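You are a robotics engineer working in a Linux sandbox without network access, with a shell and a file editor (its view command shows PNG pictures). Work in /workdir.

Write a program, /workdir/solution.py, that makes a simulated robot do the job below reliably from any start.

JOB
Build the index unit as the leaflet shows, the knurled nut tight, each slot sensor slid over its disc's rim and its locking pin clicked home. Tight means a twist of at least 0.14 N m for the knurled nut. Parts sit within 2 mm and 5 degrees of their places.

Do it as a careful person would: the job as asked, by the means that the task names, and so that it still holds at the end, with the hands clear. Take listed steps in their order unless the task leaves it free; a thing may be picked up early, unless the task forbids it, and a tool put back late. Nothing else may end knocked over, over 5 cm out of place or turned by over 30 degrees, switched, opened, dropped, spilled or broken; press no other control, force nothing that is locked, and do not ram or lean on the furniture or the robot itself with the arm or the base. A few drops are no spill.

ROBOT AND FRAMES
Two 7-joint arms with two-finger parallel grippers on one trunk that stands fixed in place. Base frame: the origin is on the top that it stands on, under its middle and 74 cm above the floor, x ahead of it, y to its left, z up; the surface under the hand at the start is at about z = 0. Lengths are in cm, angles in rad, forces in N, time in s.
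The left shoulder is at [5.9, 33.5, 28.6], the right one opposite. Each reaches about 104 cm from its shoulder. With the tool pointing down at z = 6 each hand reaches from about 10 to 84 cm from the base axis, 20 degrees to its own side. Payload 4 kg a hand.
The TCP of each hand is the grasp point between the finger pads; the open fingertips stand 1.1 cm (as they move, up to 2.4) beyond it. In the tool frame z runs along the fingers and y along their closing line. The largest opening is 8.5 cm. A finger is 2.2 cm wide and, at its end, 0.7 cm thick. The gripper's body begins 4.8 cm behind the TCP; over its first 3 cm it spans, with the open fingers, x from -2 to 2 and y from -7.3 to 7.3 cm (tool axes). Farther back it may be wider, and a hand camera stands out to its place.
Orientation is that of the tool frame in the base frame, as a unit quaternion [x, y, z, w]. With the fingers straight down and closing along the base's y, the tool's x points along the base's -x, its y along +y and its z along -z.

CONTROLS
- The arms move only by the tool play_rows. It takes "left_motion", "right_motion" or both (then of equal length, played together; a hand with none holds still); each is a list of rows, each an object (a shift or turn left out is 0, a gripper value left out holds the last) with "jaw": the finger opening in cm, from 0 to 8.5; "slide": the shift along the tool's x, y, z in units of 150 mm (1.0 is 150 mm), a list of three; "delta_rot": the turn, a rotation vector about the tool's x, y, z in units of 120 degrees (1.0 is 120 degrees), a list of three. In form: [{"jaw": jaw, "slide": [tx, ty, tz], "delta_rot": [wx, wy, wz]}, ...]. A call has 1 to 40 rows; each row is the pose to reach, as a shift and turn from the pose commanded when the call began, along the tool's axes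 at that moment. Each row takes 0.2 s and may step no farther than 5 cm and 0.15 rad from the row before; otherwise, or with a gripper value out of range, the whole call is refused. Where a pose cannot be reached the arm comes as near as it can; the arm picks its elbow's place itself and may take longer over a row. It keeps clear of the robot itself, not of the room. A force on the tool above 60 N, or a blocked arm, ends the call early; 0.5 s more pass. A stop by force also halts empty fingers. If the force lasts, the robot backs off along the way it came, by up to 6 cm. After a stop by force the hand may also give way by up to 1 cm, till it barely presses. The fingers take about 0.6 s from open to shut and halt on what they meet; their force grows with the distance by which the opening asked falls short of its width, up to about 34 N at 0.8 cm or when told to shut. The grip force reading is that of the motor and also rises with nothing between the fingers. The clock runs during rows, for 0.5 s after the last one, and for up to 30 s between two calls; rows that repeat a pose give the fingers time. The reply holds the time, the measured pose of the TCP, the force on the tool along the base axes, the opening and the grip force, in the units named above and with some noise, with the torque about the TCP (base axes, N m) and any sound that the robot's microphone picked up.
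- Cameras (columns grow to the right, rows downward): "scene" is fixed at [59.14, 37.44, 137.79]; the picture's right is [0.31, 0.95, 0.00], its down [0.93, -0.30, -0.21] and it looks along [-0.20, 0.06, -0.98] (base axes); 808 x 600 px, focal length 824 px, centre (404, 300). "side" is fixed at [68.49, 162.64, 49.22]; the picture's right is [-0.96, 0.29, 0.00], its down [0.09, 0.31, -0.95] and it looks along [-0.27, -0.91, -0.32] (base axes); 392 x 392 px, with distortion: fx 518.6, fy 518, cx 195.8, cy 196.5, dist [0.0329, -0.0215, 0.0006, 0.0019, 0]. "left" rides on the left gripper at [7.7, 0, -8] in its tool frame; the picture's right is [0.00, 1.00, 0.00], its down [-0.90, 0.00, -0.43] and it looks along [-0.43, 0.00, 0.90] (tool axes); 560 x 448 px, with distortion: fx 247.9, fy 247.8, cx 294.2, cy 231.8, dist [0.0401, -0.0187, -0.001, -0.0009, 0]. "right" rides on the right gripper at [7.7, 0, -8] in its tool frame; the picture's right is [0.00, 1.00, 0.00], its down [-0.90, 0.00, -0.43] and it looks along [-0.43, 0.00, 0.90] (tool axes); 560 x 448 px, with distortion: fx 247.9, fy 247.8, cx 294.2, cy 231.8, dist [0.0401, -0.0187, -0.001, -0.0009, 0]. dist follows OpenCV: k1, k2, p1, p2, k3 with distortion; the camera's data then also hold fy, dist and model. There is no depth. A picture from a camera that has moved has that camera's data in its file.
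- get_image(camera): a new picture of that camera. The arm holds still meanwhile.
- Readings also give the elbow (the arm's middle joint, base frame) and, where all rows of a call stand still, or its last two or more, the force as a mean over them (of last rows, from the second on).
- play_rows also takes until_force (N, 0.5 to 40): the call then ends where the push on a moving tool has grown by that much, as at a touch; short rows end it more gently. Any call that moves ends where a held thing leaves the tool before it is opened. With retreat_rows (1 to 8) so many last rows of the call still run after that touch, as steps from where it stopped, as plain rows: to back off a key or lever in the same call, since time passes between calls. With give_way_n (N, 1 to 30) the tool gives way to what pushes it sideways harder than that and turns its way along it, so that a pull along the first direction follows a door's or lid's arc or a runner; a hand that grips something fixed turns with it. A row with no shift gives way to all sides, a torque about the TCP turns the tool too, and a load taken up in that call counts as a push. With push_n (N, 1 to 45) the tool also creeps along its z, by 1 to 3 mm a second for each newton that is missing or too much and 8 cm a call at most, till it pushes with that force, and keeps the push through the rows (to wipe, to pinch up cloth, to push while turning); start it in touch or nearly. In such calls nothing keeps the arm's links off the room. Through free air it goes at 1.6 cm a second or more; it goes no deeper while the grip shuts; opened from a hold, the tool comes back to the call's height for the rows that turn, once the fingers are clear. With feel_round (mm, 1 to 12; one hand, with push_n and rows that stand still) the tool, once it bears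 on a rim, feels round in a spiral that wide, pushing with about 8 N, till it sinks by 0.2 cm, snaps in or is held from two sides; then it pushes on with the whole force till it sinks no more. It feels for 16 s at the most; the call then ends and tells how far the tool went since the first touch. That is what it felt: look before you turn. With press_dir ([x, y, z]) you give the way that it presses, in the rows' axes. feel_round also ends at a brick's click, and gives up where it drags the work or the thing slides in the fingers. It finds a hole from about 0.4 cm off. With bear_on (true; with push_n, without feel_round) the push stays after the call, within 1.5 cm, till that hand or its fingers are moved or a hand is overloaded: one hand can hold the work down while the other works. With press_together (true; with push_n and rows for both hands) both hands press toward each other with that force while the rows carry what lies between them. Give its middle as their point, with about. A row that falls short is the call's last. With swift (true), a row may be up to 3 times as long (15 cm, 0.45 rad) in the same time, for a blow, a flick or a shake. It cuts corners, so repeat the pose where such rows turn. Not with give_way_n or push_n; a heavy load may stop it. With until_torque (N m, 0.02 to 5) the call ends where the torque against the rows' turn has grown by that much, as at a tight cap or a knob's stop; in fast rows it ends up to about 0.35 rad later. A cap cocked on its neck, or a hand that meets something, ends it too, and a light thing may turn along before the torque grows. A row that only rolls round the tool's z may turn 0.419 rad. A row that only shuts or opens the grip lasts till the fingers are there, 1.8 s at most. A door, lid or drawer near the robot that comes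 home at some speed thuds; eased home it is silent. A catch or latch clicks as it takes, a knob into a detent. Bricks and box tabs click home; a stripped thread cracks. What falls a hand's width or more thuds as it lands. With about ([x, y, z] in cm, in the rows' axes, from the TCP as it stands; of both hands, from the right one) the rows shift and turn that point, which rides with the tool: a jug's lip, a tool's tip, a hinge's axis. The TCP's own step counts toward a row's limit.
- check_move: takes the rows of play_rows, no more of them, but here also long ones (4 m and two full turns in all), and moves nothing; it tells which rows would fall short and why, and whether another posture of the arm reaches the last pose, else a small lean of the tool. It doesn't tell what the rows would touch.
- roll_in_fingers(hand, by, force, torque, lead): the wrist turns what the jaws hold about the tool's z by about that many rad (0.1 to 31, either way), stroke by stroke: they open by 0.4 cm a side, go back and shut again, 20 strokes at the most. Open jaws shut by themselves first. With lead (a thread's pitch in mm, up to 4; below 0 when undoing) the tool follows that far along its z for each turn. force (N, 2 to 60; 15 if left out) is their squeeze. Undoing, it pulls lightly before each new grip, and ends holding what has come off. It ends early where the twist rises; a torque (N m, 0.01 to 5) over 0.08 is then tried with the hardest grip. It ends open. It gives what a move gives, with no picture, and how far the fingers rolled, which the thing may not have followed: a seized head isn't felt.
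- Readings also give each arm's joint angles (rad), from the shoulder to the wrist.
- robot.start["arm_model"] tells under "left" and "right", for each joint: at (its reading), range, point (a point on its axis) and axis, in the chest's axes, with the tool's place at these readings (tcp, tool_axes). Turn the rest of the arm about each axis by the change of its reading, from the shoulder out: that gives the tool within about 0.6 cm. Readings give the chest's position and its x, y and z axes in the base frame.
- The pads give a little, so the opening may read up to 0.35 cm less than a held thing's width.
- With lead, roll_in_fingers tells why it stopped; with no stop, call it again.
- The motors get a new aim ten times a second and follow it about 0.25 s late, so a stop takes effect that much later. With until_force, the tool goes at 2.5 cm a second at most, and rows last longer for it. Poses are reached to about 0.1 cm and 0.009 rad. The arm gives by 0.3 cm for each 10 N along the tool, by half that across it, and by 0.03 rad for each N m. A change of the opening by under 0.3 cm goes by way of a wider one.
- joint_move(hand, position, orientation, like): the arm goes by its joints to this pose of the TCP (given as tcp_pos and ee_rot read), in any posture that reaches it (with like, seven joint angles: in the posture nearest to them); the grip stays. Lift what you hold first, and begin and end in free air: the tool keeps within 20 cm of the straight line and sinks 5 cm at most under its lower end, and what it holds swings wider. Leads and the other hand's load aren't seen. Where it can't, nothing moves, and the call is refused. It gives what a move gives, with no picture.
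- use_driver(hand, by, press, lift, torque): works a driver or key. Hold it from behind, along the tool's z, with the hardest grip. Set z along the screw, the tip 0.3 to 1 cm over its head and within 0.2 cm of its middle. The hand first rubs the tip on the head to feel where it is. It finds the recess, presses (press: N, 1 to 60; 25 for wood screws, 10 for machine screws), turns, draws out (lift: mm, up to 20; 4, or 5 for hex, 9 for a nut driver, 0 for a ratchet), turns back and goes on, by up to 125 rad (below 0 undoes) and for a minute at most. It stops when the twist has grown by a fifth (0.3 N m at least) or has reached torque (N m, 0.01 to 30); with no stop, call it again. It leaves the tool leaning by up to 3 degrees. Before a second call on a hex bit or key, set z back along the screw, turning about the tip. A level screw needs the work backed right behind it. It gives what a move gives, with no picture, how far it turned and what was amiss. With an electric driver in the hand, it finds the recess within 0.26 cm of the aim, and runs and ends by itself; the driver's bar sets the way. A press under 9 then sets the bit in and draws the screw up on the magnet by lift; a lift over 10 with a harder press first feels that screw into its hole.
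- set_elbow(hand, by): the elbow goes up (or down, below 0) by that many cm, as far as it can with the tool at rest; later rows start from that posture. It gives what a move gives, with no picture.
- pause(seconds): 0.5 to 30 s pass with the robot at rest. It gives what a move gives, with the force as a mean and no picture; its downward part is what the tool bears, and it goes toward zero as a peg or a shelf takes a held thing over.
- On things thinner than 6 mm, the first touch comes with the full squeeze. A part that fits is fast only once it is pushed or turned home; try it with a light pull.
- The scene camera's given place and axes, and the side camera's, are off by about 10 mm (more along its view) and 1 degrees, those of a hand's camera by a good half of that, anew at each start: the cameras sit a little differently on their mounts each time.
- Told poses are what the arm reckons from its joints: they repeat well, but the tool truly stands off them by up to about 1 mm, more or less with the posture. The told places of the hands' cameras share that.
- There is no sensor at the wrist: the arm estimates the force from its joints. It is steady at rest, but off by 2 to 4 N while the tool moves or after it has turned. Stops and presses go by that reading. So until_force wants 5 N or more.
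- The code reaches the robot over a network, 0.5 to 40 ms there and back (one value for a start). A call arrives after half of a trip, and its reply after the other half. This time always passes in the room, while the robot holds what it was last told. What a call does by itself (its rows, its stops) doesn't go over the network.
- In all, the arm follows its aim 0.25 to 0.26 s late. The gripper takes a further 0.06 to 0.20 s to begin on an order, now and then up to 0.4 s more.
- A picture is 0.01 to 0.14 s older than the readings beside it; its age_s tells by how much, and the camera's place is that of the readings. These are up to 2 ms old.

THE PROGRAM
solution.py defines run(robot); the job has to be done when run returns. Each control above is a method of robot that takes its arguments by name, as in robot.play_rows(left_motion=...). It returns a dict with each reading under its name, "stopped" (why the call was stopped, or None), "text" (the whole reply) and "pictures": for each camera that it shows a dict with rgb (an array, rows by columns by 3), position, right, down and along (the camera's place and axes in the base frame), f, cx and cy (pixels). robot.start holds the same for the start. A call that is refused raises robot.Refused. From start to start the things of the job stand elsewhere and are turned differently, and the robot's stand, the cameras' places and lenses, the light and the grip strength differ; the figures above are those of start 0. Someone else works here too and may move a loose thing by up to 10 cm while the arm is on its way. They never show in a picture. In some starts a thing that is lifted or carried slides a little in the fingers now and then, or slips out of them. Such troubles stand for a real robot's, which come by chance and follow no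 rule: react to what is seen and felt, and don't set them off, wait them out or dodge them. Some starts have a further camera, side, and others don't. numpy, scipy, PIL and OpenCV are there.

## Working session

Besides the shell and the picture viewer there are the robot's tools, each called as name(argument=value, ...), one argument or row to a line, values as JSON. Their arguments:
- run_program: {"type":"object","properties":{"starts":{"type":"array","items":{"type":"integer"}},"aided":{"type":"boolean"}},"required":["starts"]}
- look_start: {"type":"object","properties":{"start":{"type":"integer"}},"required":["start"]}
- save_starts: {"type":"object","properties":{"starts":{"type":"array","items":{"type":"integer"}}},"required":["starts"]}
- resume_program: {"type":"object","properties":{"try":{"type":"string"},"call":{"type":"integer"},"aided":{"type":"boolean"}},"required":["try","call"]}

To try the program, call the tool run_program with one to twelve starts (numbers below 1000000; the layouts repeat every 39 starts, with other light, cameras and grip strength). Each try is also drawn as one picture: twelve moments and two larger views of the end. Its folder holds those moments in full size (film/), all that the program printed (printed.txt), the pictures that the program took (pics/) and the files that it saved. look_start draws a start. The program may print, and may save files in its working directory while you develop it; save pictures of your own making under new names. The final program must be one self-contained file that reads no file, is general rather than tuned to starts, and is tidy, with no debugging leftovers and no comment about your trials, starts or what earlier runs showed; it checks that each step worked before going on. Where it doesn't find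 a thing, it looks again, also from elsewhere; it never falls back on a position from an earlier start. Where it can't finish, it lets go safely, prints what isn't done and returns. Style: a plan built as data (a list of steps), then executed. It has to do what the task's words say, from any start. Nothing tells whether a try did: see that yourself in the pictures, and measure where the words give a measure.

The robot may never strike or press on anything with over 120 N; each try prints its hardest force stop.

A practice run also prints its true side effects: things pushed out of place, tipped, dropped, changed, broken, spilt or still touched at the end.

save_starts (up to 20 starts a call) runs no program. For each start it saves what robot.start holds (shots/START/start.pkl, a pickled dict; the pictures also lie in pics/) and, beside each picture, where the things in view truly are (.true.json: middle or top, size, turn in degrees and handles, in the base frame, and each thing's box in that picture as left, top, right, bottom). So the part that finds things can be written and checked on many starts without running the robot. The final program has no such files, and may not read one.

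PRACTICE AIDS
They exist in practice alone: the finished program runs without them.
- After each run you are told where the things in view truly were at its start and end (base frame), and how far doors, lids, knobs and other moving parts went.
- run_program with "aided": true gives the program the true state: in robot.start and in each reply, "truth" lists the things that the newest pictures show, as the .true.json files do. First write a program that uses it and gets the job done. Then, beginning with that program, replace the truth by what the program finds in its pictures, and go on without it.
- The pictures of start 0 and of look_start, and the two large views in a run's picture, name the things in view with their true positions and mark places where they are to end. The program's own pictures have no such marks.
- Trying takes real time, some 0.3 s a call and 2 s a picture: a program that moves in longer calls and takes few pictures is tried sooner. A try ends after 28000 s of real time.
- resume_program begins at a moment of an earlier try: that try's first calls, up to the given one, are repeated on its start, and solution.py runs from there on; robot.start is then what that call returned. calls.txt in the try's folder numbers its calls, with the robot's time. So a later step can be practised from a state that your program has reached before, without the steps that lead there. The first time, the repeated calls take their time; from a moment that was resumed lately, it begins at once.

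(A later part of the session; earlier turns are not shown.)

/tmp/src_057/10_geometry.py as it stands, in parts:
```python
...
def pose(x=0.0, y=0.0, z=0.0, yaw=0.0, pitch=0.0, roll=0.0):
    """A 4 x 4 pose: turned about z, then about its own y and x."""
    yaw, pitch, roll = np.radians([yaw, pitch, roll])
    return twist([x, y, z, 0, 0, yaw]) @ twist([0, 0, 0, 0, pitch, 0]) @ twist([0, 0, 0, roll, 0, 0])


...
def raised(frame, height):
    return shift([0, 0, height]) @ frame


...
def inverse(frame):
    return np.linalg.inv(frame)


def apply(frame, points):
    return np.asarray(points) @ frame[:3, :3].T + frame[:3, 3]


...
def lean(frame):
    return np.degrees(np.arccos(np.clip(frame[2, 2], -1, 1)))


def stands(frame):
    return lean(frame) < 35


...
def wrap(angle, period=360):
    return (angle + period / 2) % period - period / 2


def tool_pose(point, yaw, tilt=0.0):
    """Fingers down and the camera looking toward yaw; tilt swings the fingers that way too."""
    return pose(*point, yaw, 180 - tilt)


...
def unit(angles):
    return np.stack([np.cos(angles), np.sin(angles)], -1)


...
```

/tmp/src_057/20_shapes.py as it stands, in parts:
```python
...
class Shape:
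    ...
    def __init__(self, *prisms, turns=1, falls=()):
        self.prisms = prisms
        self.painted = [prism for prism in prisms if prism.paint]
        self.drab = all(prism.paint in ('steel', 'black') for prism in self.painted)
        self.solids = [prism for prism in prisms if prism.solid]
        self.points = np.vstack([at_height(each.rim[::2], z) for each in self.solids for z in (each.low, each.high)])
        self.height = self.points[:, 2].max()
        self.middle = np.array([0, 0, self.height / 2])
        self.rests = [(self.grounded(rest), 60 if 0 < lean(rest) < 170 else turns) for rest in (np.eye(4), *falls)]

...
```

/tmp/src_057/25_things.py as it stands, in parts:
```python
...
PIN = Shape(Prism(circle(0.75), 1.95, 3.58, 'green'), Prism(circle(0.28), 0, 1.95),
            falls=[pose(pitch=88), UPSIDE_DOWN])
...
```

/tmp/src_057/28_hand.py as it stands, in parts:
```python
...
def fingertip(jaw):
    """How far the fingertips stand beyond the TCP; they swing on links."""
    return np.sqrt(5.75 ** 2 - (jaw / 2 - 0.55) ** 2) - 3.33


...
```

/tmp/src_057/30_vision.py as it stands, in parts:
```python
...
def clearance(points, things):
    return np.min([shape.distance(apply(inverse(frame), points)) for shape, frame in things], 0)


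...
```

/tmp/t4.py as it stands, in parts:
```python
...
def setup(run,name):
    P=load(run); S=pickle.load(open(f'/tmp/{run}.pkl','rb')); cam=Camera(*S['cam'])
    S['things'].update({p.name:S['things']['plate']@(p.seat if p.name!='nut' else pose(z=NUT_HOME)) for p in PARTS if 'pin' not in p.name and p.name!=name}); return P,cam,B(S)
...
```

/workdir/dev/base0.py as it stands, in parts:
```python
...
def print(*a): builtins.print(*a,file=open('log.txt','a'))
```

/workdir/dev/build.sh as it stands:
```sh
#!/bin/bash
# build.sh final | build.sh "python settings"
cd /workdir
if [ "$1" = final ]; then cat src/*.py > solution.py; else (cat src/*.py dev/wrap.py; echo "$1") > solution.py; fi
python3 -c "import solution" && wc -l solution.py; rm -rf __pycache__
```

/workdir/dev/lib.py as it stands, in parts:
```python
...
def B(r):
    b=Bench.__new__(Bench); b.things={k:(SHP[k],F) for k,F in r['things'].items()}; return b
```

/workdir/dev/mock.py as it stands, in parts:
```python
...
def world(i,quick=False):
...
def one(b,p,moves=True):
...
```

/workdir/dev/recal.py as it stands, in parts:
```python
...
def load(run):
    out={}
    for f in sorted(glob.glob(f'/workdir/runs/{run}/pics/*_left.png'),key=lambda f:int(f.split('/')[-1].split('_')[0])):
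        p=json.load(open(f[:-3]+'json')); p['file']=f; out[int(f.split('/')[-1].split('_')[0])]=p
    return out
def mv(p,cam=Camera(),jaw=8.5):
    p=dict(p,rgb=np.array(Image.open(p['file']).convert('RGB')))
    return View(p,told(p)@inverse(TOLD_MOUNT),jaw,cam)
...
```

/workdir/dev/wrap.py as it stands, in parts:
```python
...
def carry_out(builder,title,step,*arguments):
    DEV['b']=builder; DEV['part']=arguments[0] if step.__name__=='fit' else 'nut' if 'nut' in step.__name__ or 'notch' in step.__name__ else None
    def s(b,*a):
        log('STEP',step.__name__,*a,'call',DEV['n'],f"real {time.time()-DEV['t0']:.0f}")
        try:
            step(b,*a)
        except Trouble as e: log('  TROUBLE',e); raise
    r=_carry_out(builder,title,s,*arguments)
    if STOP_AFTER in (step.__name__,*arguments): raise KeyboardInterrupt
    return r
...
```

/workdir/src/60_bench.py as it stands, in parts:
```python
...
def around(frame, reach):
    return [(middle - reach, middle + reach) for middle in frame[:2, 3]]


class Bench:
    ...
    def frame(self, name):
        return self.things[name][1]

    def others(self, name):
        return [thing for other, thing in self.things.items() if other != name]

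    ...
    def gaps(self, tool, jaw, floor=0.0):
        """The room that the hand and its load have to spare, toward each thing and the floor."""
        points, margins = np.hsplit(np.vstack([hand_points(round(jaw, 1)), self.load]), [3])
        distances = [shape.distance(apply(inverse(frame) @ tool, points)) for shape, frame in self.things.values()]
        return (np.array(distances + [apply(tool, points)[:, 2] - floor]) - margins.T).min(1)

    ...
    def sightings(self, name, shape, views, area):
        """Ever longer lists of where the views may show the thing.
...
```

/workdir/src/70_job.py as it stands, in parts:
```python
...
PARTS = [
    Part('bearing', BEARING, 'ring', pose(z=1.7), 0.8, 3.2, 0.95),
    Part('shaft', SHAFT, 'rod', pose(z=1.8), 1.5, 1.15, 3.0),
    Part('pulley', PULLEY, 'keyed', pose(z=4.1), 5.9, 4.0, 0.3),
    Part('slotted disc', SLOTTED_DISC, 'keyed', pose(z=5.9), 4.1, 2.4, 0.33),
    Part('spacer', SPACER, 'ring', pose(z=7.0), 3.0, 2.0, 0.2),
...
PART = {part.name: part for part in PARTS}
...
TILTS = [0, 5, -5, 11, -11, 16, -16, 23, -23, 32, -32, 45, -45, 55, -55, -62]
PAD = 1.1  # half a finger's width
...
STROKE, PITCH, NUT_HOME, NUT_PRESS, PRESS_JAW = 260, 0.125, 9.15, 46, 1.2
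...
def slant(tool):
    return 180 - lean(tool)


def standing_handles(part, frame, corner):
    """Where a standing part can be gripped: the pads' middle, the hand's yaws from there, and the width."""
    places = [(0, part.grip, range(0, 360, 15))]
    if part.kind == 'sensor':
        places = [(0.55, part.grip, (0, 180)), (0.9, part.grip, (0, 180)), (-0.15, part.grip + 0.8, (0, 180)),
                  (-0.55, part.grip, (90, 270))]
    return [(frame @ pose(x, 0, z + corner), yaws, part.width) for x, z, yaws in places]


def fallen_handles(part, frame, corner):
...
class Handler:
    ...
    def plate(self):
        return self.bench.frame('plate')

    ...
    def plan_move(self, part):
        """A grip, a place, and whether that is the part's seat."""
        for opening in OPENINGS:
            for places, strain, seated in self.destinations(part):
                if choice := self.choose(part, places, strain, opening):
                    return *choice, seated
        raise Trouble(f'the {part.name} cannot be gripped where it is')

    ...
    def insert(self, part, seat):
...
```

```bash
cd /workdir && cat > /tmp/t6.py <<'E'
import sys,traceback; sys.path.insert(0,'/workdir/dev')
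from mock import *
run,i,name,tag='057_start1003',28,'tall sensor','cone'
b,n=world(i,True); S=pickle.load(open(f'/tmp/{run}.pkl','rb')); B=b.bench
for k in 'plate','leaflet','board': B.things[k]=B.things[k][0],S['things'][k]
for p in PARTS[:9]: B.things[p.name]=p.shape,b.plate()@(p.seat if p.name!='nut' else pose(z=NUT_HOME))
B.things[name]=PART[name].shape,pickle.load(open(f'/tmp/{run}_{tag}.pkl','rb'))
F=B.frame(name); p=PART[name]
print('lean',lean(F),'clear',{k:round(clearance(apply(F,p.shape.points),[t]).min(),2) for k,t in B.things.items() if k!=name})
for h in 0,1,2,3,4,6,8: print(h,round(clearance(apply(raised(F,h),p.shape.points),B.others(name)).min(),2),end='; ')
(g,w,op),pl,d=b.plan_move(p); print('\ngrip',(inverse(F)@g).round(2),w,op,slant(g),lean(pl),d)
try: print(one(b,p))
except Trouble: traceback.print_exc()
E
python3 /tmp/t6.py 2>&1 | tail -30
```

```text
Traceback (most recent call last):
  File "/tmp/t6.py", line 12, in <module>
    try: print(one(b,p))
               ~~~^^^^^
  File "/workdir/dev/mock.py", line 38, in one
    if moves: B.views_over(apply(F,p.shape.middle),14+p.shape.height/2)
              ~~~~~~~~~~~~^^^^^^^^^^^^^^^^^^^^^^^^^^^^^^^^^^^^^^^^^^^^^
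  File "/workdir/src/60_bench.py", line 140, in views_over
    return [self.view_from(tool) for tool in tools]
            ~~~~~~~~~~~~~~^^^^^^
  File "/workdir/src/60_bench.py", line 122, in view_from
    self.travel(tool)
    ~~~~~~~~~~~^^^^^^
  File "/workdir/src/60_bench.py", line 116, in travel
    raise OutOfReach('there is no free way')
lib.OutOfReach: there is no free way
lean 36.18586282650037 clear {'left base': np.float64(3.0), 'right base': np.float64(3.0), 'trunk': np.float64(3.0), 'plate': np.float64(-0.04), 'leaflet': np.float64(3.0), 'board': np.float64(3.0), 'bearing': np.float64(2.84), 'shaft': np.float64(1.2), 'pulley': np.float64(0.78), 'slotted disc': np.float64(0.04), 'spacer': np.float64(0.77), 'home disc': np.float64(0.07), 'nut': np.float64(2.06), 'short sensor': np.float64(3.0), 'first pin': np.float64(3.0), 'second pin': np.float64(3.0)}
0 -0.04; 1 -0.09; 2 0.13; 3 0.49; 4 0.89; 6 2.0; 8 3.0; 
grip [[ 0.5   0.79 -0.36  1.95]
 [ 0.64 -0.61 -0.47  0.51]
 [-0.59 -0.   -0.81  2.88]
 [ 0.    0.    0.    1.  ]] 4.384489546620783 5.784489546620783 8.537736562175269e-07 0.0 False
```

```bash
cd /workdir && sed -i 's/return lean(frame) < 35/return lean(frame) < 45/' src/10_geometry.py && sed -i 's/^F=B.frame(name); p=PART\[name\]/b.arm.line(tool_pose([35,40,30],180)); b.arm.q=None\n&/' /tmp/t6.py && python3 /tmp/t6.py 2>&1 | tail -30; grep -n "stands(" src/*.py
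```

```text
lean 36.18586282650037 clear {'left base': np.float64(3.0), 'right base': np.float64(3.0), 'trunk': np.float64(3.0), 'plate': np.float64(-0.04), 'leaflet': np.float64(3.0), 'board': np.float64(3.0), 'bearing': np.float64(2.84), 'shaft': np.float64(1.2), 'pulley': np.float64(0.78), 'slotted disc': np.float64(0.04), 'spacer': np.float64(0.77), 'home disc': np.float64(0.07), 'nut': np.float64(2.06), 'short sensor': np.float64(3.0), 'first pin': np.float64(3.0), 'second pin': np.float64(3.0)}
0 -0.04; 1 -0.09; 2 0.13; 3 0.49; 4 0.89; 6 2.0; 8 3.0; Traceback (most recent call last):
  File "/tmp/t6.py", line 12, in <module>
    (g,w,op),pl,d=b.plan_move(p); print('\ngrip',(inverse(F)@g).round(2),w,op,slant(g),lean(pl),d)
                  ~~~~~~~~~~~^^^
  File "/workdir/src/70_job.py", line 271, in plan_move
    raise Trouble(f'the {part.name} cannot be gripped where it is')
lib.Trouble: the tall sensor cannot be gripped where it is
src/10_geometry.py:64:def stands(frame):
src/60_bench.py:156:        flat = [(rest, turns) for rest, turns in shape.rests if stands(rest) or upside_down(rest)]
src/70_job.py:81:    for middle, yaws, width in (standing_handles if stands(frame) else fallen_handles)(part, frame, corner):
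src/70_job.py:167:                frame = find_turn(part.shape, frame, views) if part.kind == 'keyed' and stands(frame) else frame
src/70_job.py:224:                 and (not stands(places[0]) or np.isfinite(self.seat_strain(part, seat @ hold, width)))]
src/70_job.py:254:        if stands(frame) or part.kind in ('rod', 'pin'):
src/70_job.py:256:        if not stands(frame):
src/70_job.py:261:        places = self.rests(part, [pose() if stands(frame) else frame])
src/70_job.py:284:        if stands(frame) and part.kind != 'sensor':
src/70_job.py:287:        if stands(frame) and part.kind == 'keyed':
```

```bash
cd /workdir && head -8 /tmp/t6.py > /tmp/t7.py && cat >> /tmp/t7.py <<'E'
F=B.frame(name); p=PART[name]; names=list(B.things)+['floor']
for x,z,yaws in [(0.55,p.grip,(0,180)),(0.9,p.grip,(0,180)),(-0.15,p.grip+.8,(0,180)),(-.55,p.grip,(90,270)),(2.6,0.1,(0,180)),(0.3,2,(0,180))]:
  for yaw in yaws:
    o=[]
    for tilt in sorted(TILTS):
        corner=PAD*np.abs(unit(np.radians(tilt))).sum()
        T=F@pose(x,0,z+corner)@tool_pose([0,0,0],yaw,tilt)@pose(z=PAD-fingertip(2))
        g=np.min([B.gaps(raised(T,h),3.4) for h in (0,2,5,12)],0); g0=B.gaps(T,3.4)
        o.append(f"{tilt}:{names[g.argmin()][:4]}{g.min():.1f}/{g0.min():.1f}")
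    print(x,z,yaw,*o)
E
python3 /tmp/t7.py
```

```text
0.55 4.8 0 -62:leaf-0.6/-0.6 -55:pull-0.4/-0.4 -45:pull-0.5/-0.5 -32:pull-0.4/-0.4 -23:nut-0.6/-0.6 -16:home-0.6/-0.6 -11:nut-0.7/-0.6 -5:home-0.6/-0.6 0:nut-0.8/-0.8 5:home-0.7/-0.7 11:nut-0.8/-0.8 16:home-0.7/-0.7 23:nut-0.7/-0.7 32:shaf-0.7/-0.7 45:pull-0.8/-0.8 55:floo-2.1/-2.1
0.55 4.8 180 -62:pull-1.1/-1.1 -55:pull-1.0/-1.0 -45:pull-0.8/-0.8 -32:shaf-0.7/-0.7 -23:nut-0.7/-0.7 -16:home-0.7/-0.7 -11:nut-0.8/-0.8 -5:home-0.7/-0.7 0:nut-0.8/-0.8 5:home-0.6/-0.6 11:nut-0.7/-0.6 16:home-0.6/-0.6 23:nut-0.6/-0.6 32:pull-0.4/-0.4 45:pull-0.5/-0.5 55:pull-0.4/-0.4
0.9 4.8 0 -62:leaf-0.5/-0.5 -55:home-0.2/-0.2 -45:pull-0.4/-0.4 -32:pull-0.3/-0.3 -23:nut-0.4/-0.4 -16:nut-0.4/-0.4 -11:home-0.6/-0.6 -5:nut-0.7/-0.7 0:nut-0.8/-0.8 5:nut-0.7/-0.7 11:nut-0.7/-0.7 16:nut-0.8/-0.8 23:shaf-0.7/-0.7 32:home-0.7/-0.7 45:pull-1.0/-1.0 55:floo-2.0/-2.0
0.9 4.8 180 -62:pull-1.1/-1.1 -55:pull-1.1/-1.1 -45:pull-1.0/-1.0 -32:home-0.7/-0.7 -23:shaf-0.7/-0.7 -16:nut-0.8/-0.8 -11:nut-0.7/-0.7 -5:nut-0.7/-0.7 0:nut-0.8/-0.8 5:nut-0.7/-0.7 11:home-0.6/-0.6 16:nut-0.4/-0.4 23:nut-0.4/-0.4 32:pull-0.3/-0.3 45:pull-0.4/-0.4 55:home-0.2/-0.2
-0.15 5.6 0 -62:pull-0.5/-0.5 -55:home-0.5/-0.5 -45:nut-0.5/-0.5 -32:nut-0.6/-0.6 -23:home-0.6/-0.6 -16:pull-0.8/-0.8 -11:nut-0.7/-0.7 -5:pull-0.7/-0.7 0:nut-0.7/-0.7 5:nut-0.7/-0.7 11:nut-0.7/-0.6 16:nut-0.7/-0.6 23:nut-0.7/-0.7 32:nut-0.7/-0.7 45:shor-0.7/-0.7 55:floo-1.8/-1.8
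-0.15 5.6 180 -62:pull-0.9/-0.9 -55:pull-0.7/-0.7 -45:shor-0.7/-0.7 -32:nut-0.7/-0.7 -23:nut-0.7/-0.7 -16:nut-0.7/-0.6 -11:nut-0.7/-0.6 -5:nut-0.7/-0.7 0:nut-0.7/-0.7 5:pull-0.7/-0.7 11:nut-0.7/-0.7 16:pull-0.8/-0.8 23:home-0.6/-0.6 32:nut-0.6/-0.6 45:nut-0.5/-0.5 55:home-0.5/-0.5
-0.55 4.8 90 -62:slot-0.1/-0.1 -55:slot-0.1/-0.1 -45:slot-0.1/-0.1 -32:slot-0.2/-0.2 -23:home-0.2/-0.2 -16:home-0.3/-0.3 -11:home-0.3/-0.3 -5:home-0.3/-0.3 0:home-0.4/-0.4 5:home-0.3/-0.3 11:home-0.3/-0.3 16:home-0.4/-0.4 23:home-0.4/-0.4 32:shor-0.6/-0.6 45:floo-2.0/-2.0 55:floo-3.7/-3.7
-0.55 4.8 270 -62:leaf-4.3/-4.3 -55:leaf-1.7/-1.7 -45:pull-0.9/-0.9 -32:shor-0.6/-0.6 -23:home-0.4/-0.4 -16:home-0.4/-0.4 -11:home-0.3/-0.3 -5:home-0.3/-0.3 0:home-0.4/-0.4 5:home-0.3/-0.3 11:home-0.3/-0.3 16:home-0.3/-0.3 23:home-0.2/-0.2 32:slot-0.2/-0.2 45:slot-0.1/-0.1 55:slot-0.1/-0.1
2.6 0.1 0 -62:leaf-3.0/-3.0 -55:leaf-1.1/-1.1 -45:plat0.5/0.5 -32:plat0.6/0.6 -23:nut-0.1/-0.1 -16:nut-0.8/-0.8 -11:nut-0.8/-0.8 -5:nut-0.8/-0.8 0:home-1.0/-1.0 5:nut-1.0/-1.0 11:nut-1.0/-1.0 16:pull-1.1/-1.1 23:pull-1.2/-1.2 32:pull-1.2/-1.2 45:floo-3.4/-3.4 55:floo-5.2/-5.2
2.6 0.1 180 -62:floo-3.0/-3.0 -55:floo-1.7/-1.7 -45:pull-1.2/-1.2 -32:pull-1.2/-1.2 -23:pull-1.2/-1.2 -16:pull-1.1/-1.1 -11:nut-1.0/-1.0 -5:nut-1.0/-1.0 0:nut-0.8/-0.8 5:nut-0.8/-0.8 11:nut-0.6/-0.6 16:nut-0.1/-0.1 23:tall0.6/0.6 32:plat0.6/0.6 45:leaf0.1/0.1 55:leaf-2.3/-2.3
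0.3 2 0 -62:leaf-1.8/-1.8 -55:tall-0.3/0.5 -45:tall-0.3/0.0 -32:home-0.4/-0.4 -23:nut-0.4/-0.4 -16:nut-0.8/-0.8 -11:nut-0.8/-0.8 -5:pull-1.1/-1.1 0:pull-1.1/-1.1 5:pull-1.2/-1.2 11:pull-1.2/-1.2 16:pull-1.2/-1.2 23:pull-1.2/-1.2 32:pull-1.2/-1.2 45:floo-2.7/-2.7 55:floo-4.5/-4.5
0.3 2 180 -62:floo-2.3/-2.3 -55:pull-1.1/-1.1 -45:pull-1.2/-1.1 -32:pull-1.2/-1.2 -23:pull-1.2/-1.2 -16:pull-1.2/-1.2 -11:pull-1.2/-1.2 -5:pull-1.2/-1.2 0:pull-1.1/-1.1 5:pull-1.1/-1.1 11:nut-0.8/-0.8 16:nut-0.8/-0.8 23:nut-0.4/-0.4 32:home-0.4/-0.4 45:tall-0.3/0.0 55:tall-0.3/-0.1
```

```bash
cd /workdir && sed -i 's/return lean(frame) < 45/return lean(frame) < 42/' src/10_geometry.py && python3 - <<'E'
p='src/70_job.py'; s=open(p).read()
s=s.replace('''                  (-0.55, part.grip, (90, 270))]
''','''                  (-0.55, part.grip, (90, 270))]
        if lean(frame) > 10:  # its head leans on something, so its foot may be all that is free
            places.append((2.6, 0.1, (0, 180)))
''')
open(p,'w').write(s)
p='dev/wrap.py'; s=open(p).read()
s=s.replace("arguments[0] if step.__name__=='fit' else","arguments[-1] if step.__name__ in('fit','lock') else")
open(p,'w').write(s)
E
timeout 100 python3 /tmp/t6.py 2>&1 | tail -6; dev/build.sh "PLAN[:]=PLAN[:2]+PLAN[13:17]+PLAN[18:]; DROP[:]=['first pin']"; awk 'length>120' src/*.py
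```

```text
0 -0.04; 1 -0.09; 2 0.13; 3 0.49; 4 0.89; 6 2.0; 8 3.0; 
grip [[ 0.85 -0.   -0.53  3.29]
 [-0.   -1.    0.    0.  ]
 [-0.53  0.   -0.85  2.72]
 [ 0.    0.    0.    1.  ]] 2.0 3.4 28.74463442751494 0.0 False
7x26R,0x9
1829 solution.py
```

run_program(
  starts=[187,173],
  aided=true,
)

```text
start 187: the program ran to its end; ended at 111 s after 48 calls; force stops 0; side effects: none; picture: runs/058_start187/film.png
truly, at the start (base frame, cm): ball bearing middle [50.2, 58.6, 0.8], turned -143.0 degrees; index shaft middle [18.4, 40.4, 4.1], turned -41.0 degrees; timing pulley middle [65.1, 51.2, 0.9], turned 147.0 degrees; slotted disc middle [48.1, 67.8, 0.6], turned 4.0 degrees; spacer ring middle [55.1, 63.5, 0.5], turned -142.0 degrees; home disc middle [58.7, 71.0, 0.6], turned 22.0 degrees; short slot sensor middle [35.5, 43.8, 2.8], turned 111.0 degrees; tall slot sensor middle [39.7, 63.1, 3.9], turned -147.0 degrees; knurled nut middle [37.0, 57.2, 0.7], turned -55.0 degrees; locking pin middle [33.6, 18.9, 1.8], turned -35.0 degrees; locking pin middle [60.9, 46.6, 0.7], turned 43.0 degrees; shaft board middle [39.2, 29.4, 1.1], turned -135.0 degrees; index unit leaflet middle [61.2, 26.9, 13.3], turned -136.0 degrees
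truly, at the end (base frame, cm): ball bearing middle [50.2, 58.6, 0.8], turned -143.0 degrees; index shaft middle [18.4, 40.4, 4.1], turned -41.0 degrees; timing pulley middle [65.1, 51.2, 0.9], turned 147.0 degrees; slotted disc middle [48.1, 67.8, 0.6], turned 4.0 degrees; spacer ring middle [55.1, 63.5, 0.5], turned -142.0 degrees; home disc middle [58.7, 71.0, 0.6], turned 22.0 degrees; short slot sensor middle [35.5, 43.8, 2.8], turned 111.0 degrees; tall slot sensor middle [39.7, 63.1, 3.9], turned -147.0 degrees; knurled nut middle [37.0, 57.2, 0.7], turned -55.0 degrees; locking pin middle [33.6, 18.9, 1.8], turned -35.0 degrees; locking pin middle [60.9, 46.6, 0.7], turned 43.0 degrees; shaft board middle [39.2, 29.4, 1.1], turned -135.0 degrees; index unit leaflet middle [61.2, 26.9, 13.3], turned -136.0 degrees
EXC

start 173: the program ran to its end; ended at 135 s after 44 calls; force stops 0; side effects: none; picture: runs/058_start173/film.png
truly, at the start (base frame, cm): ball bearing middle [27.2, 47.3, 0.8], turned -104.0 degrees; index shaft middle [2.6, 24.9, 4.1], turned -15.0 degrees; timing pulley middle [20.0, 32.8, 0.9], turned -4.0 degrees; slotted disc middle [32.4, 57.5, 0.6], turned 105.0 degrees; spacer ring middle [24.3, 37.5, 0.5], turned 105.0 degrees; home disc middle [46.0, 36.9, 0.6], turned -119.0 degrees; short slot sensor middle [3.4, 10.1, 2.8], turned 87.0 degrees; tall slot sensor middle [7.1, 18.6, 3.9], turned 139.0 degrees; knurled nut middle [37.4, 51.8, 0.7], turned 25.0 degrees; locking pin middle [26.3, 34.1, 1.8], turned -125.0 degrees; locking pin middle [24.8, 13.2, 1.8], turned -126.0 degrees; index unit leaflet middle [43.3, 6.0, 13.3], turned -141.0 degrees; shaft board middle [18.0, 8.1, 1.1], turned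 -135.0 degrees
truly, at the end (base frame, cm): ball bearing middle [27.2, 47.3, 0.8], turned -104.0 degrees; index shaft middle [2.6, 24.9, 4.1], turned -15.0 degrees; timing pulley middle [20.0, 32.8, 0.9], turned -4.0 degrees; slotted disc middle [32.4, 57.5, 0.6], turned 105.0 degrees; spacer ring middle [24.3, 37.5, 0.5], turned 105.0 degrees; home disc middle [46.0, 36.9, 0.6], turned -119.0 degrees; short slot sensor middle [3.4, 10.1, 2.8], turned 87.0 degrees; tall slot sensor middle [7.1, 18.6, 3.9], turned 139.0 degrees; knurled nut middle [37.4, 51.8, 0.7], turned 25.0 degrees; locking pin middle [26.3, 34.1, 1.8], turned -125.0 degrees; locking pin middle [24.8, 13.2, 1.8], turned -126.0 degrees; shaft board middle [18.0, 8.1, 1.1], turned -135.0 degrees; index unit leaflet middle [43.3, 6.0, 13.3], turned -141.0 degrees
EXC
```

```bash
cd /workdir && tail -14 runs/058_start187/log.txt | cut -c1-200
```

```text
    score, frame, views = self.examine(part, guess)
                          ~~~~~~~~~~~~^^^^^^^^^^^^^
  File "solution.py", line 1728, in g
    t=time.time(); r=f(*a,**k)
                     ~^^^^^^^^
  File "solution.py", line 1218, in examine
    score, frame = next(stages)[0]
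                   ~~~~^^^^^^^^
  File "solution.py", line 1014, in sightings
    for level, spin in grid([0, 1.3], range(0, 360, 45)[:shape.turns]) if close]
                                                         ^^^^^^^^^^^
AttributeError: 'Shape' object has no attribute 'turns'

END 48 real 147
```

```bash
cd /workdir && sed -i 's/        self.prisms = prisms$/        self.prisms, self.turns = prisms, turns/' src/20_shapes.py && head -4 /tmp/t4.py > /tmp/t8.py && cat >> /tmp/t8.py <<'E'
P,cam,b=setup('057_start1003','tall sensor'); vs=[mv(P[k],cam,3) for k in (592,594,596,598)]
for reach in 5,20:
    for f in b.sightings('first pin',PIN,vs,around(b.frame('plate')@pose(-3,6),reach)): print(reach,round(f[0][0],2),round(lean(f[0][1])),len(f))
E
python3 /tmp/t8.py && dev/build.sh "PLAN[:]=PLAN[:2]+PLAN[13:17]+PLAN[18:]; DROP[:]=['first pin']"
```

```text
5 0.6 0 3
5 0.6 0 7
5 0.6 0 32
5 0.65 10 57
5 0.65 10 60
20 0.73 0 5
20 0.73 0 12
20 0.73 0 25
20 0.73 0 26
20 0.73 0 27
1829 solution.py
```

run_program(
  starts=[187,173],
  aided=true,
)

```text
start 187: the program ran to its end; ended at 1028 s after 351 calls; force stops 0; side effects: none; picture: runs/059_start187/film.png
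truly, at the start (base frame, cm): ball bearing middle [50.2, 58.6, 0.8], turned -143.0 degrees; index shaft middle [18.4, 40.4, 4.1], turned -41.0 degrees; timing pulley middle [65.1, 51.2, 0.9], turned 147.0 degrees; slotted disc middle [48.1, 67.8, 0.6], turned 4.0 degrees; spacer ring middle [55.1, 63.5, 0.5], turned -142.0 degrees; home disc middle [58.7, 71.0, 0.6], turned 22.0 degrees; short slot sensor middle [35.5, 43.8, 2.8], turned 111.0 degrees; tall slot sensor middle [39.7, 63.1, 3.9], turned -147.0 degrees; knurled nut middle [37.0, 57.2, 0.7], turned -55.0 degrees; locking pin middle [33.6, 18.9, 1.8], turned -35.0 degrees; locking pin middle [60.9, 46.6, 0.7], turned 43.0 degrees; shaft board middle [39.2, 29.4, 1.1], turned -135.0 degrees; index unit leaflet middle [61.2, 26.9, 13.3], turned -136.0 degrees
truly, at the end (base frame, cm): ball bearing middle [50.2, 58.6, 0.8], turned -143.0 degrees; index shaft middle [18.4, 40.4, 4.1], turned -41.0 degrees; timing pulley middle [65.1, 51.2, 0.9], turned 147.0 degrees; slotted disc middle [48.1, 67.8, 0.6], turned 4.0 degrees; spacer ring middle [55.1, 63.5, 0.5], turned -142.0 degrees; home disc middle [58.7, 71.0, 0.6], turned 22.0 degrees; short slot sensor middle [46.8, 44.1, 4.0], turned -135.0 degrees; tall slot sensor middle [53.5, 50.8, 5.1], turned 45.0 degrees; knurled nut middle [37.0, 57.2, 0.7], turned -55.0 degrees; locking pin middle [45.9, 43.1, 2.2], turned -105.0 degrees; locking pin middle [54.5, 51.7, 2.2], turned -53.0 degrees; index unit leaflet middle [61.2, 26.9, 13.3], turned -136.0 degrees; shaft board middle [39.2, 29.4, 1.1], turned -135.0 degrees
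An attempt to pin the short sensor failed: dropped
An attempt to check the sensors and pins failed: there is no free way
An attempt to check the sensors and pins failed: there is no free way
An attempt to check the sensors and pins failed: there is no free way
An attempt to check the sensors and pins failed: there is no free way
An attempt to check the sensors and pins failed: there is no free way
An attempt to check the sensors and pins failed: there is no free way
An attempt to check the sensors and pins failed: there is no free way
An attempt to check the sensors and pins failed: there is no free way
Stopped, since all 8 attempts failed. Not done: check the sensors and pins; take the hand away

start 173: the program ran to its end; ended at 1055 s after 431 calls; force stops 0; side effects: none; picture: runs/059_start173/film.png
truly, at the start (base frame, cm): ball bearing middle [27.2, 47.3, 0.8], turned -104.0 degrees; index shaft middle [2.6, 24.9, 4.1], turned -15.0 degrees; timing pulley middle [20.0, 32.8, 0.9], turned -4.0 degrees; slotted disc middle [32.4, 57.5, 0.6], turned 105.0 degrees; spacer ring middle [24.3, 37.5, 0.5], turned 105.0 degrees; home disc middle [46.0, 36.9, 0.6], turned -119.0 degrees; short slot sensor middle [3.4, 10.1, 2.8], turned 87.0 degrees; tall slot sensor middle [7.1, 18.6, 3.9], turned 139.0 degrees; knurled nut middle [37.4, 51.8, 0.7], turned 25.0 degrees; locking pin middle [26.3, 34.1, 1.8], turned -125.0 degrees; locking pin middle [24.8, 13.2, 1.8], turned -126.0 degrees; index unit leaflet middle [43.3, 6.0, 13.3], turned -141.0 degrees; shaft board middle [18.0, 8.1, 1.1], turned -135.0 degrees
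truly, at the end (base frame, cm): ball bearing middle [24.1, 43.3, 0.8], turned -106.0 degrees; index shaft middle [2.6, 24.9, 4.1], turned -15.0 degrees; timing pulley middle [20.0, 32.8, 0.9], turned -4.0 degrees; slotted disc middle [32.4, 57.5, 0.6], turned 105.0 degrees; spacer ring middle [24.3, 37.5, 0.5], turned 105.0 degrees; home disc middle [46.0, 36.9, 0.6], turned -119.0 degrees; short slot sensor middle [25.6, 22.9, 4.0], turned -135.0 degrees; tall slot sensor middle [32.4, 29.5, 5.1], turned 45.0 degrees; knurled nut middle [37.4, 51.8, 0.7], turned 25.0 degrees; locking pin middle [24.7, 21.9, 2.2], turned 18.0 degrees; locking pin middle [33.3, 30.5, 2.2], turned 54.0 degrees; index unit leaflet middle [43.3, 6.0, 13.3], turned -141.0 degrees; shaft board middle [18.0, 8.1, 1.1], turned -135.0 degrees
An attempt to pin the short sensor failed: dropped
An attempt to pin the short sensor failed: the first pin did not go in
An attempt to pin the short sensor failed: the first pin is no longer there
The index unit is built.
```

```bash
cd /workdir && for r in runs/059_*; do echo == $r; grep -E "STEP|plan_move|lower gap|TROUBLE|DROPPED|  move |snap|Error|END" $r/log.txt | sed 's/.*snap.*/   SNAP/' | cut -c1-130; done; dev/build.sh final
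```

```text
== runs/059_start173
STEP make_room call 0 real 0
STEP look_around call 3 real 5
STEP fit short sensor call 36 real 130
  plan_move [3.35 8.9  6.64] y-93 t0 -> [30.97 40.97  6.6 ] y-165 t0 RELAY (3s)
  lower gap -0.08 (4s)
  move False TRUE [32.1, 41.2, 2.8] y15.0 t0 z0.0 (212s)
  plan_move [30.55 40.92  5.84] y-75 t5 -> [26.81 23.83  7.09] y-225 t5  (1s)
  lower gap 0.34 (4s)
  lower gap -0.05 (4s)
  move True TRUE [25.7, 22.8, 4.0] y-135.0 t0 z1.2 (74s)
STEP fit tall sensor call 94 real 416
  plan_move [ 8.39 17.49  8.23] y-221 t23 -> [31.75 41.18  8.24] y-165 t23 RELAY (3s)
  lower gap 0.03 (4s)
  move False TRUE [30.2, 40.7, 3.9] y-164.0 t0 z0.0 (55s)
  plan_move [31.69 41.16  7.18] y-74 t0 -> [31.23 28.41  8.4 ] y-225 t0  (0s)
  lower gap 0.42 (4s)
  lower gap 0.03 (5s)
  move True TRUE [32.4, 29.5, 5.1] y45.0 t0 z1.2 (76s)
STEP lock short sensor first pin call 141 real 547
  plan_move [26.46 33.71  4.72] y-60 t-16 -> [24.92 22.1   5.13] y45 t-16  (1s)
  DROPPED first pin from [26.49 33.73 13.6 ] y-60 t-16 TRUE [26.4, 33.3, 0.7] y98.0 t88 z-0.3
  TROUBLE dropped
STEP lock short sensor first pin call 168 real 616
  plan_move [25.12 33.19  3.07] y-175 t16 -> [30.11 41.84  3.05] y-220 t16 RELAY (2s)
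  lower gap -0.20 (5s)
  move False TRUE [30.7, 40.6, 0.7] y54.0 t88 z-0.5 (89s)
  plan_move [28.58 42.3   2.7 ] y-221 t-55 -> [23.97 20.64  5.3 ] y60 t23  (1s)
  lower gap 1.77 (4s)
  lower gap 1.72 (4s)
  lower gap 1.74 (4s)
  lower gap 1.78 (4s)
  lower gap 1.78 (4s)
  lower gap 1.63 (4s)
  lower gap 1.75 (3s)
  lower gap 1.78 (4s)
  lower gap 1.78 (4s)
  TROUBLE the first pin did not go in
STEP lock short sensor first pin call 295 real 1027
  plan_move [33.89 41.03  2.9 ] y-175 t45 -> [23.86 20.44  5.28] y-120 t-33  (7s)
  TROUBLE the first pin is no longer there
STEP lock short sensor first pin call 323 real 1143
  plan_move [34.09 40.88  2.71] y3 t-55 -> [23.97 20.64  5.38] y60 t23  (7s)
  lower gap 0.91 (7s)
  lower gap 0.91 (5s)
  lower gap 0.94 (5s)
  lower gap 0.70 (6s)
  lower gap 0.54 (6s)
   SNAP
  lower gap 0.07 (7s)
  lower gap 0.05 (6s)
  move True TRUE [24.7, 21.9, 2.2] y18.0 t1 z0.4 (176s)
STEP lock tall sensor second pin call 379 real 1350
  plan_move [24.63 13.06  4.67] y45 t11 -> [33.48 30.65  5.08] y-135 t11  (3s)
  lower gap 0.32 (6s)
   SNAP
  lower gap -0.10 (5s)
  lower gap -0.10 (6s)
  move True TRUE [33.3, 30.5, 2.2] y54.0 t0 z0.4 (66s)
STEP inspect 17 short sensor tall sensor first pin second pin call 416 real 1448
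STEP withdraw call 427 real 1481
END 428 real 1483
== runs/059_start187
STEP make_room call 0 real 0
STEP look_around call 3 real 4
STEP fit short sensor call 44 real 137
  plan_move [35.93 42.73  6.57] y-250 t0 -> [47.68 44.87  7.8 ] y-135 t0  (1s)
  lower gap 0.36 (2s)
  lower gap -0.04 (2s)
  move True TRUE [46.8, 44.1, 4.0] y-134.0 t0 z1.2 (54s)
STEP fit tall sensor call 68 real 191
  plan_move [41.02 63.96  7.15] y-57 t0 -> [52.44 49.66  8.4 ] y-225 t0  (1s)
  lower gap 0.44 (3s)
  lower gap 0.02 (3s)
  move True TRUE [53.5, 50.7, 5.1] y45.0 t0 z1.2 (43s)
STEP lock short sensor first pin call 92 real 235
  plan_move [33.5  18.96  4.59] y-225 t-5 -> [45.82 43.    5.  ] y-135 t-5  (3s)
  DROPPED first pin from [35.92 23.7  13.7 ] y-225 t-5 TRUE [41.1, 24.1, 1.8] y-157.0 t180 z0.0
  TROUBLE dropped
STEP lock short sensor first pin call 120 real 300
  plan_move [41.13 24.02  2.78] y-45 t0 -> [43.82 53.76  2.82] y-150 t0 RELAY (3s)
  lower gap -0.05 (4s)
  move False TRUE [43.8, 53.7, 1.8] y99.0 t180 z0.0 (118s)
  plan_move [43.19 54.39  2.84] y-45 t45 -> [38.33 49.84  2.25] y-195 t-60 RELAY (5s)
  lower gap -0.18 (4s)
  move False TRUE [39.3, 49.8, 0.7] y-113.0 t88 z-0.2 (81s)
  plan_move [41.44 49.43  3.06] y-8 t-23 -> [39.1  51.31  5.37] y-75 t55 RELAY (10s)
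  lower gap -0.55 (4s)
  move False TRUE [39.8, 48.8, 0.7] y-176.0 t88 z-0.3 (111s)
  plan_move [40.43 46.11  2.73] y-78 t-55 -> [45.2  41.87  5.38] y60 t23  (3s)
  lower gap 1.74 (5s)
  lower gap 1.09 (6s)
  lower gap 0.81 (7s)
  lower gap 0.73 (6s)
  lower gap 0.68 (5s)
  lower gap 0.71 (5s)
   SNAP
  lower gap 0.14 (7s)
  lower gap 0.14 (6s)
  move True TRUE [45.9, 43.1, 2.2] y-105.0 t1 z0.4 (171s)
STEP lock tall sensor second pin call 268 real 813
  plan_move [60.96 46.72  2.42] y-135 t5 -> [39.67 49.58  2.76] y-120 t5 RELAY (9s)
  lower gap -0.03 (4s)
  move False TRUE [39.6, 49.5, 0.7] y58.0 t88 z-0.5 (101s)
  plan_move [41.49 48.44  2.8 ] y-209 t23 -> [54.78 53.82  4.65] y83 t-62  (1s)
  lower gap 1.50 (5s)
  lower gap 0.37 (7s)
   SNAP
  lower gap -0.14 (6s)
  lower gap -0.14 (7s)
  move True TRUE [54.5, 51.7, 2.2] y-53.0 t0 z0.4 (135s)
STEP inspect 17 short sensor tall sensor first pin second pin call 340 real 1076
  TROUBLE there is no free way
STEP inspect 17 short sensor tall sensor first pin second pin call 341 real 1108
  TROUBLE there is no free way
STEP inspect 17 short sensor tall sensor first pin second pin call 342 real 1166
  TROUBLE there is no free way
STEP inspect 17 short sensor tall sensor first pin second pin call 343 real 1222
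  TROUBLE there is no free way
STEP inspect 17 short sensor tall sensor first pin second pin call 344 real 1277
  TROUBLE there is no free way
STEP inspect 17 short sensor tall sensor first pin second pin call 345 real 1334
  TROUBLE there is no free way
STEP inspect 17 short sensor tall sensor first pin second pin call 346 real 1394
  TROUBLE there is no free way
STEP inspect 17 short sensor tall sensor first pin second pin call 347 real 1454
  TROUBLE there is no free way
END 349 real 1536
1680 solution.py
```

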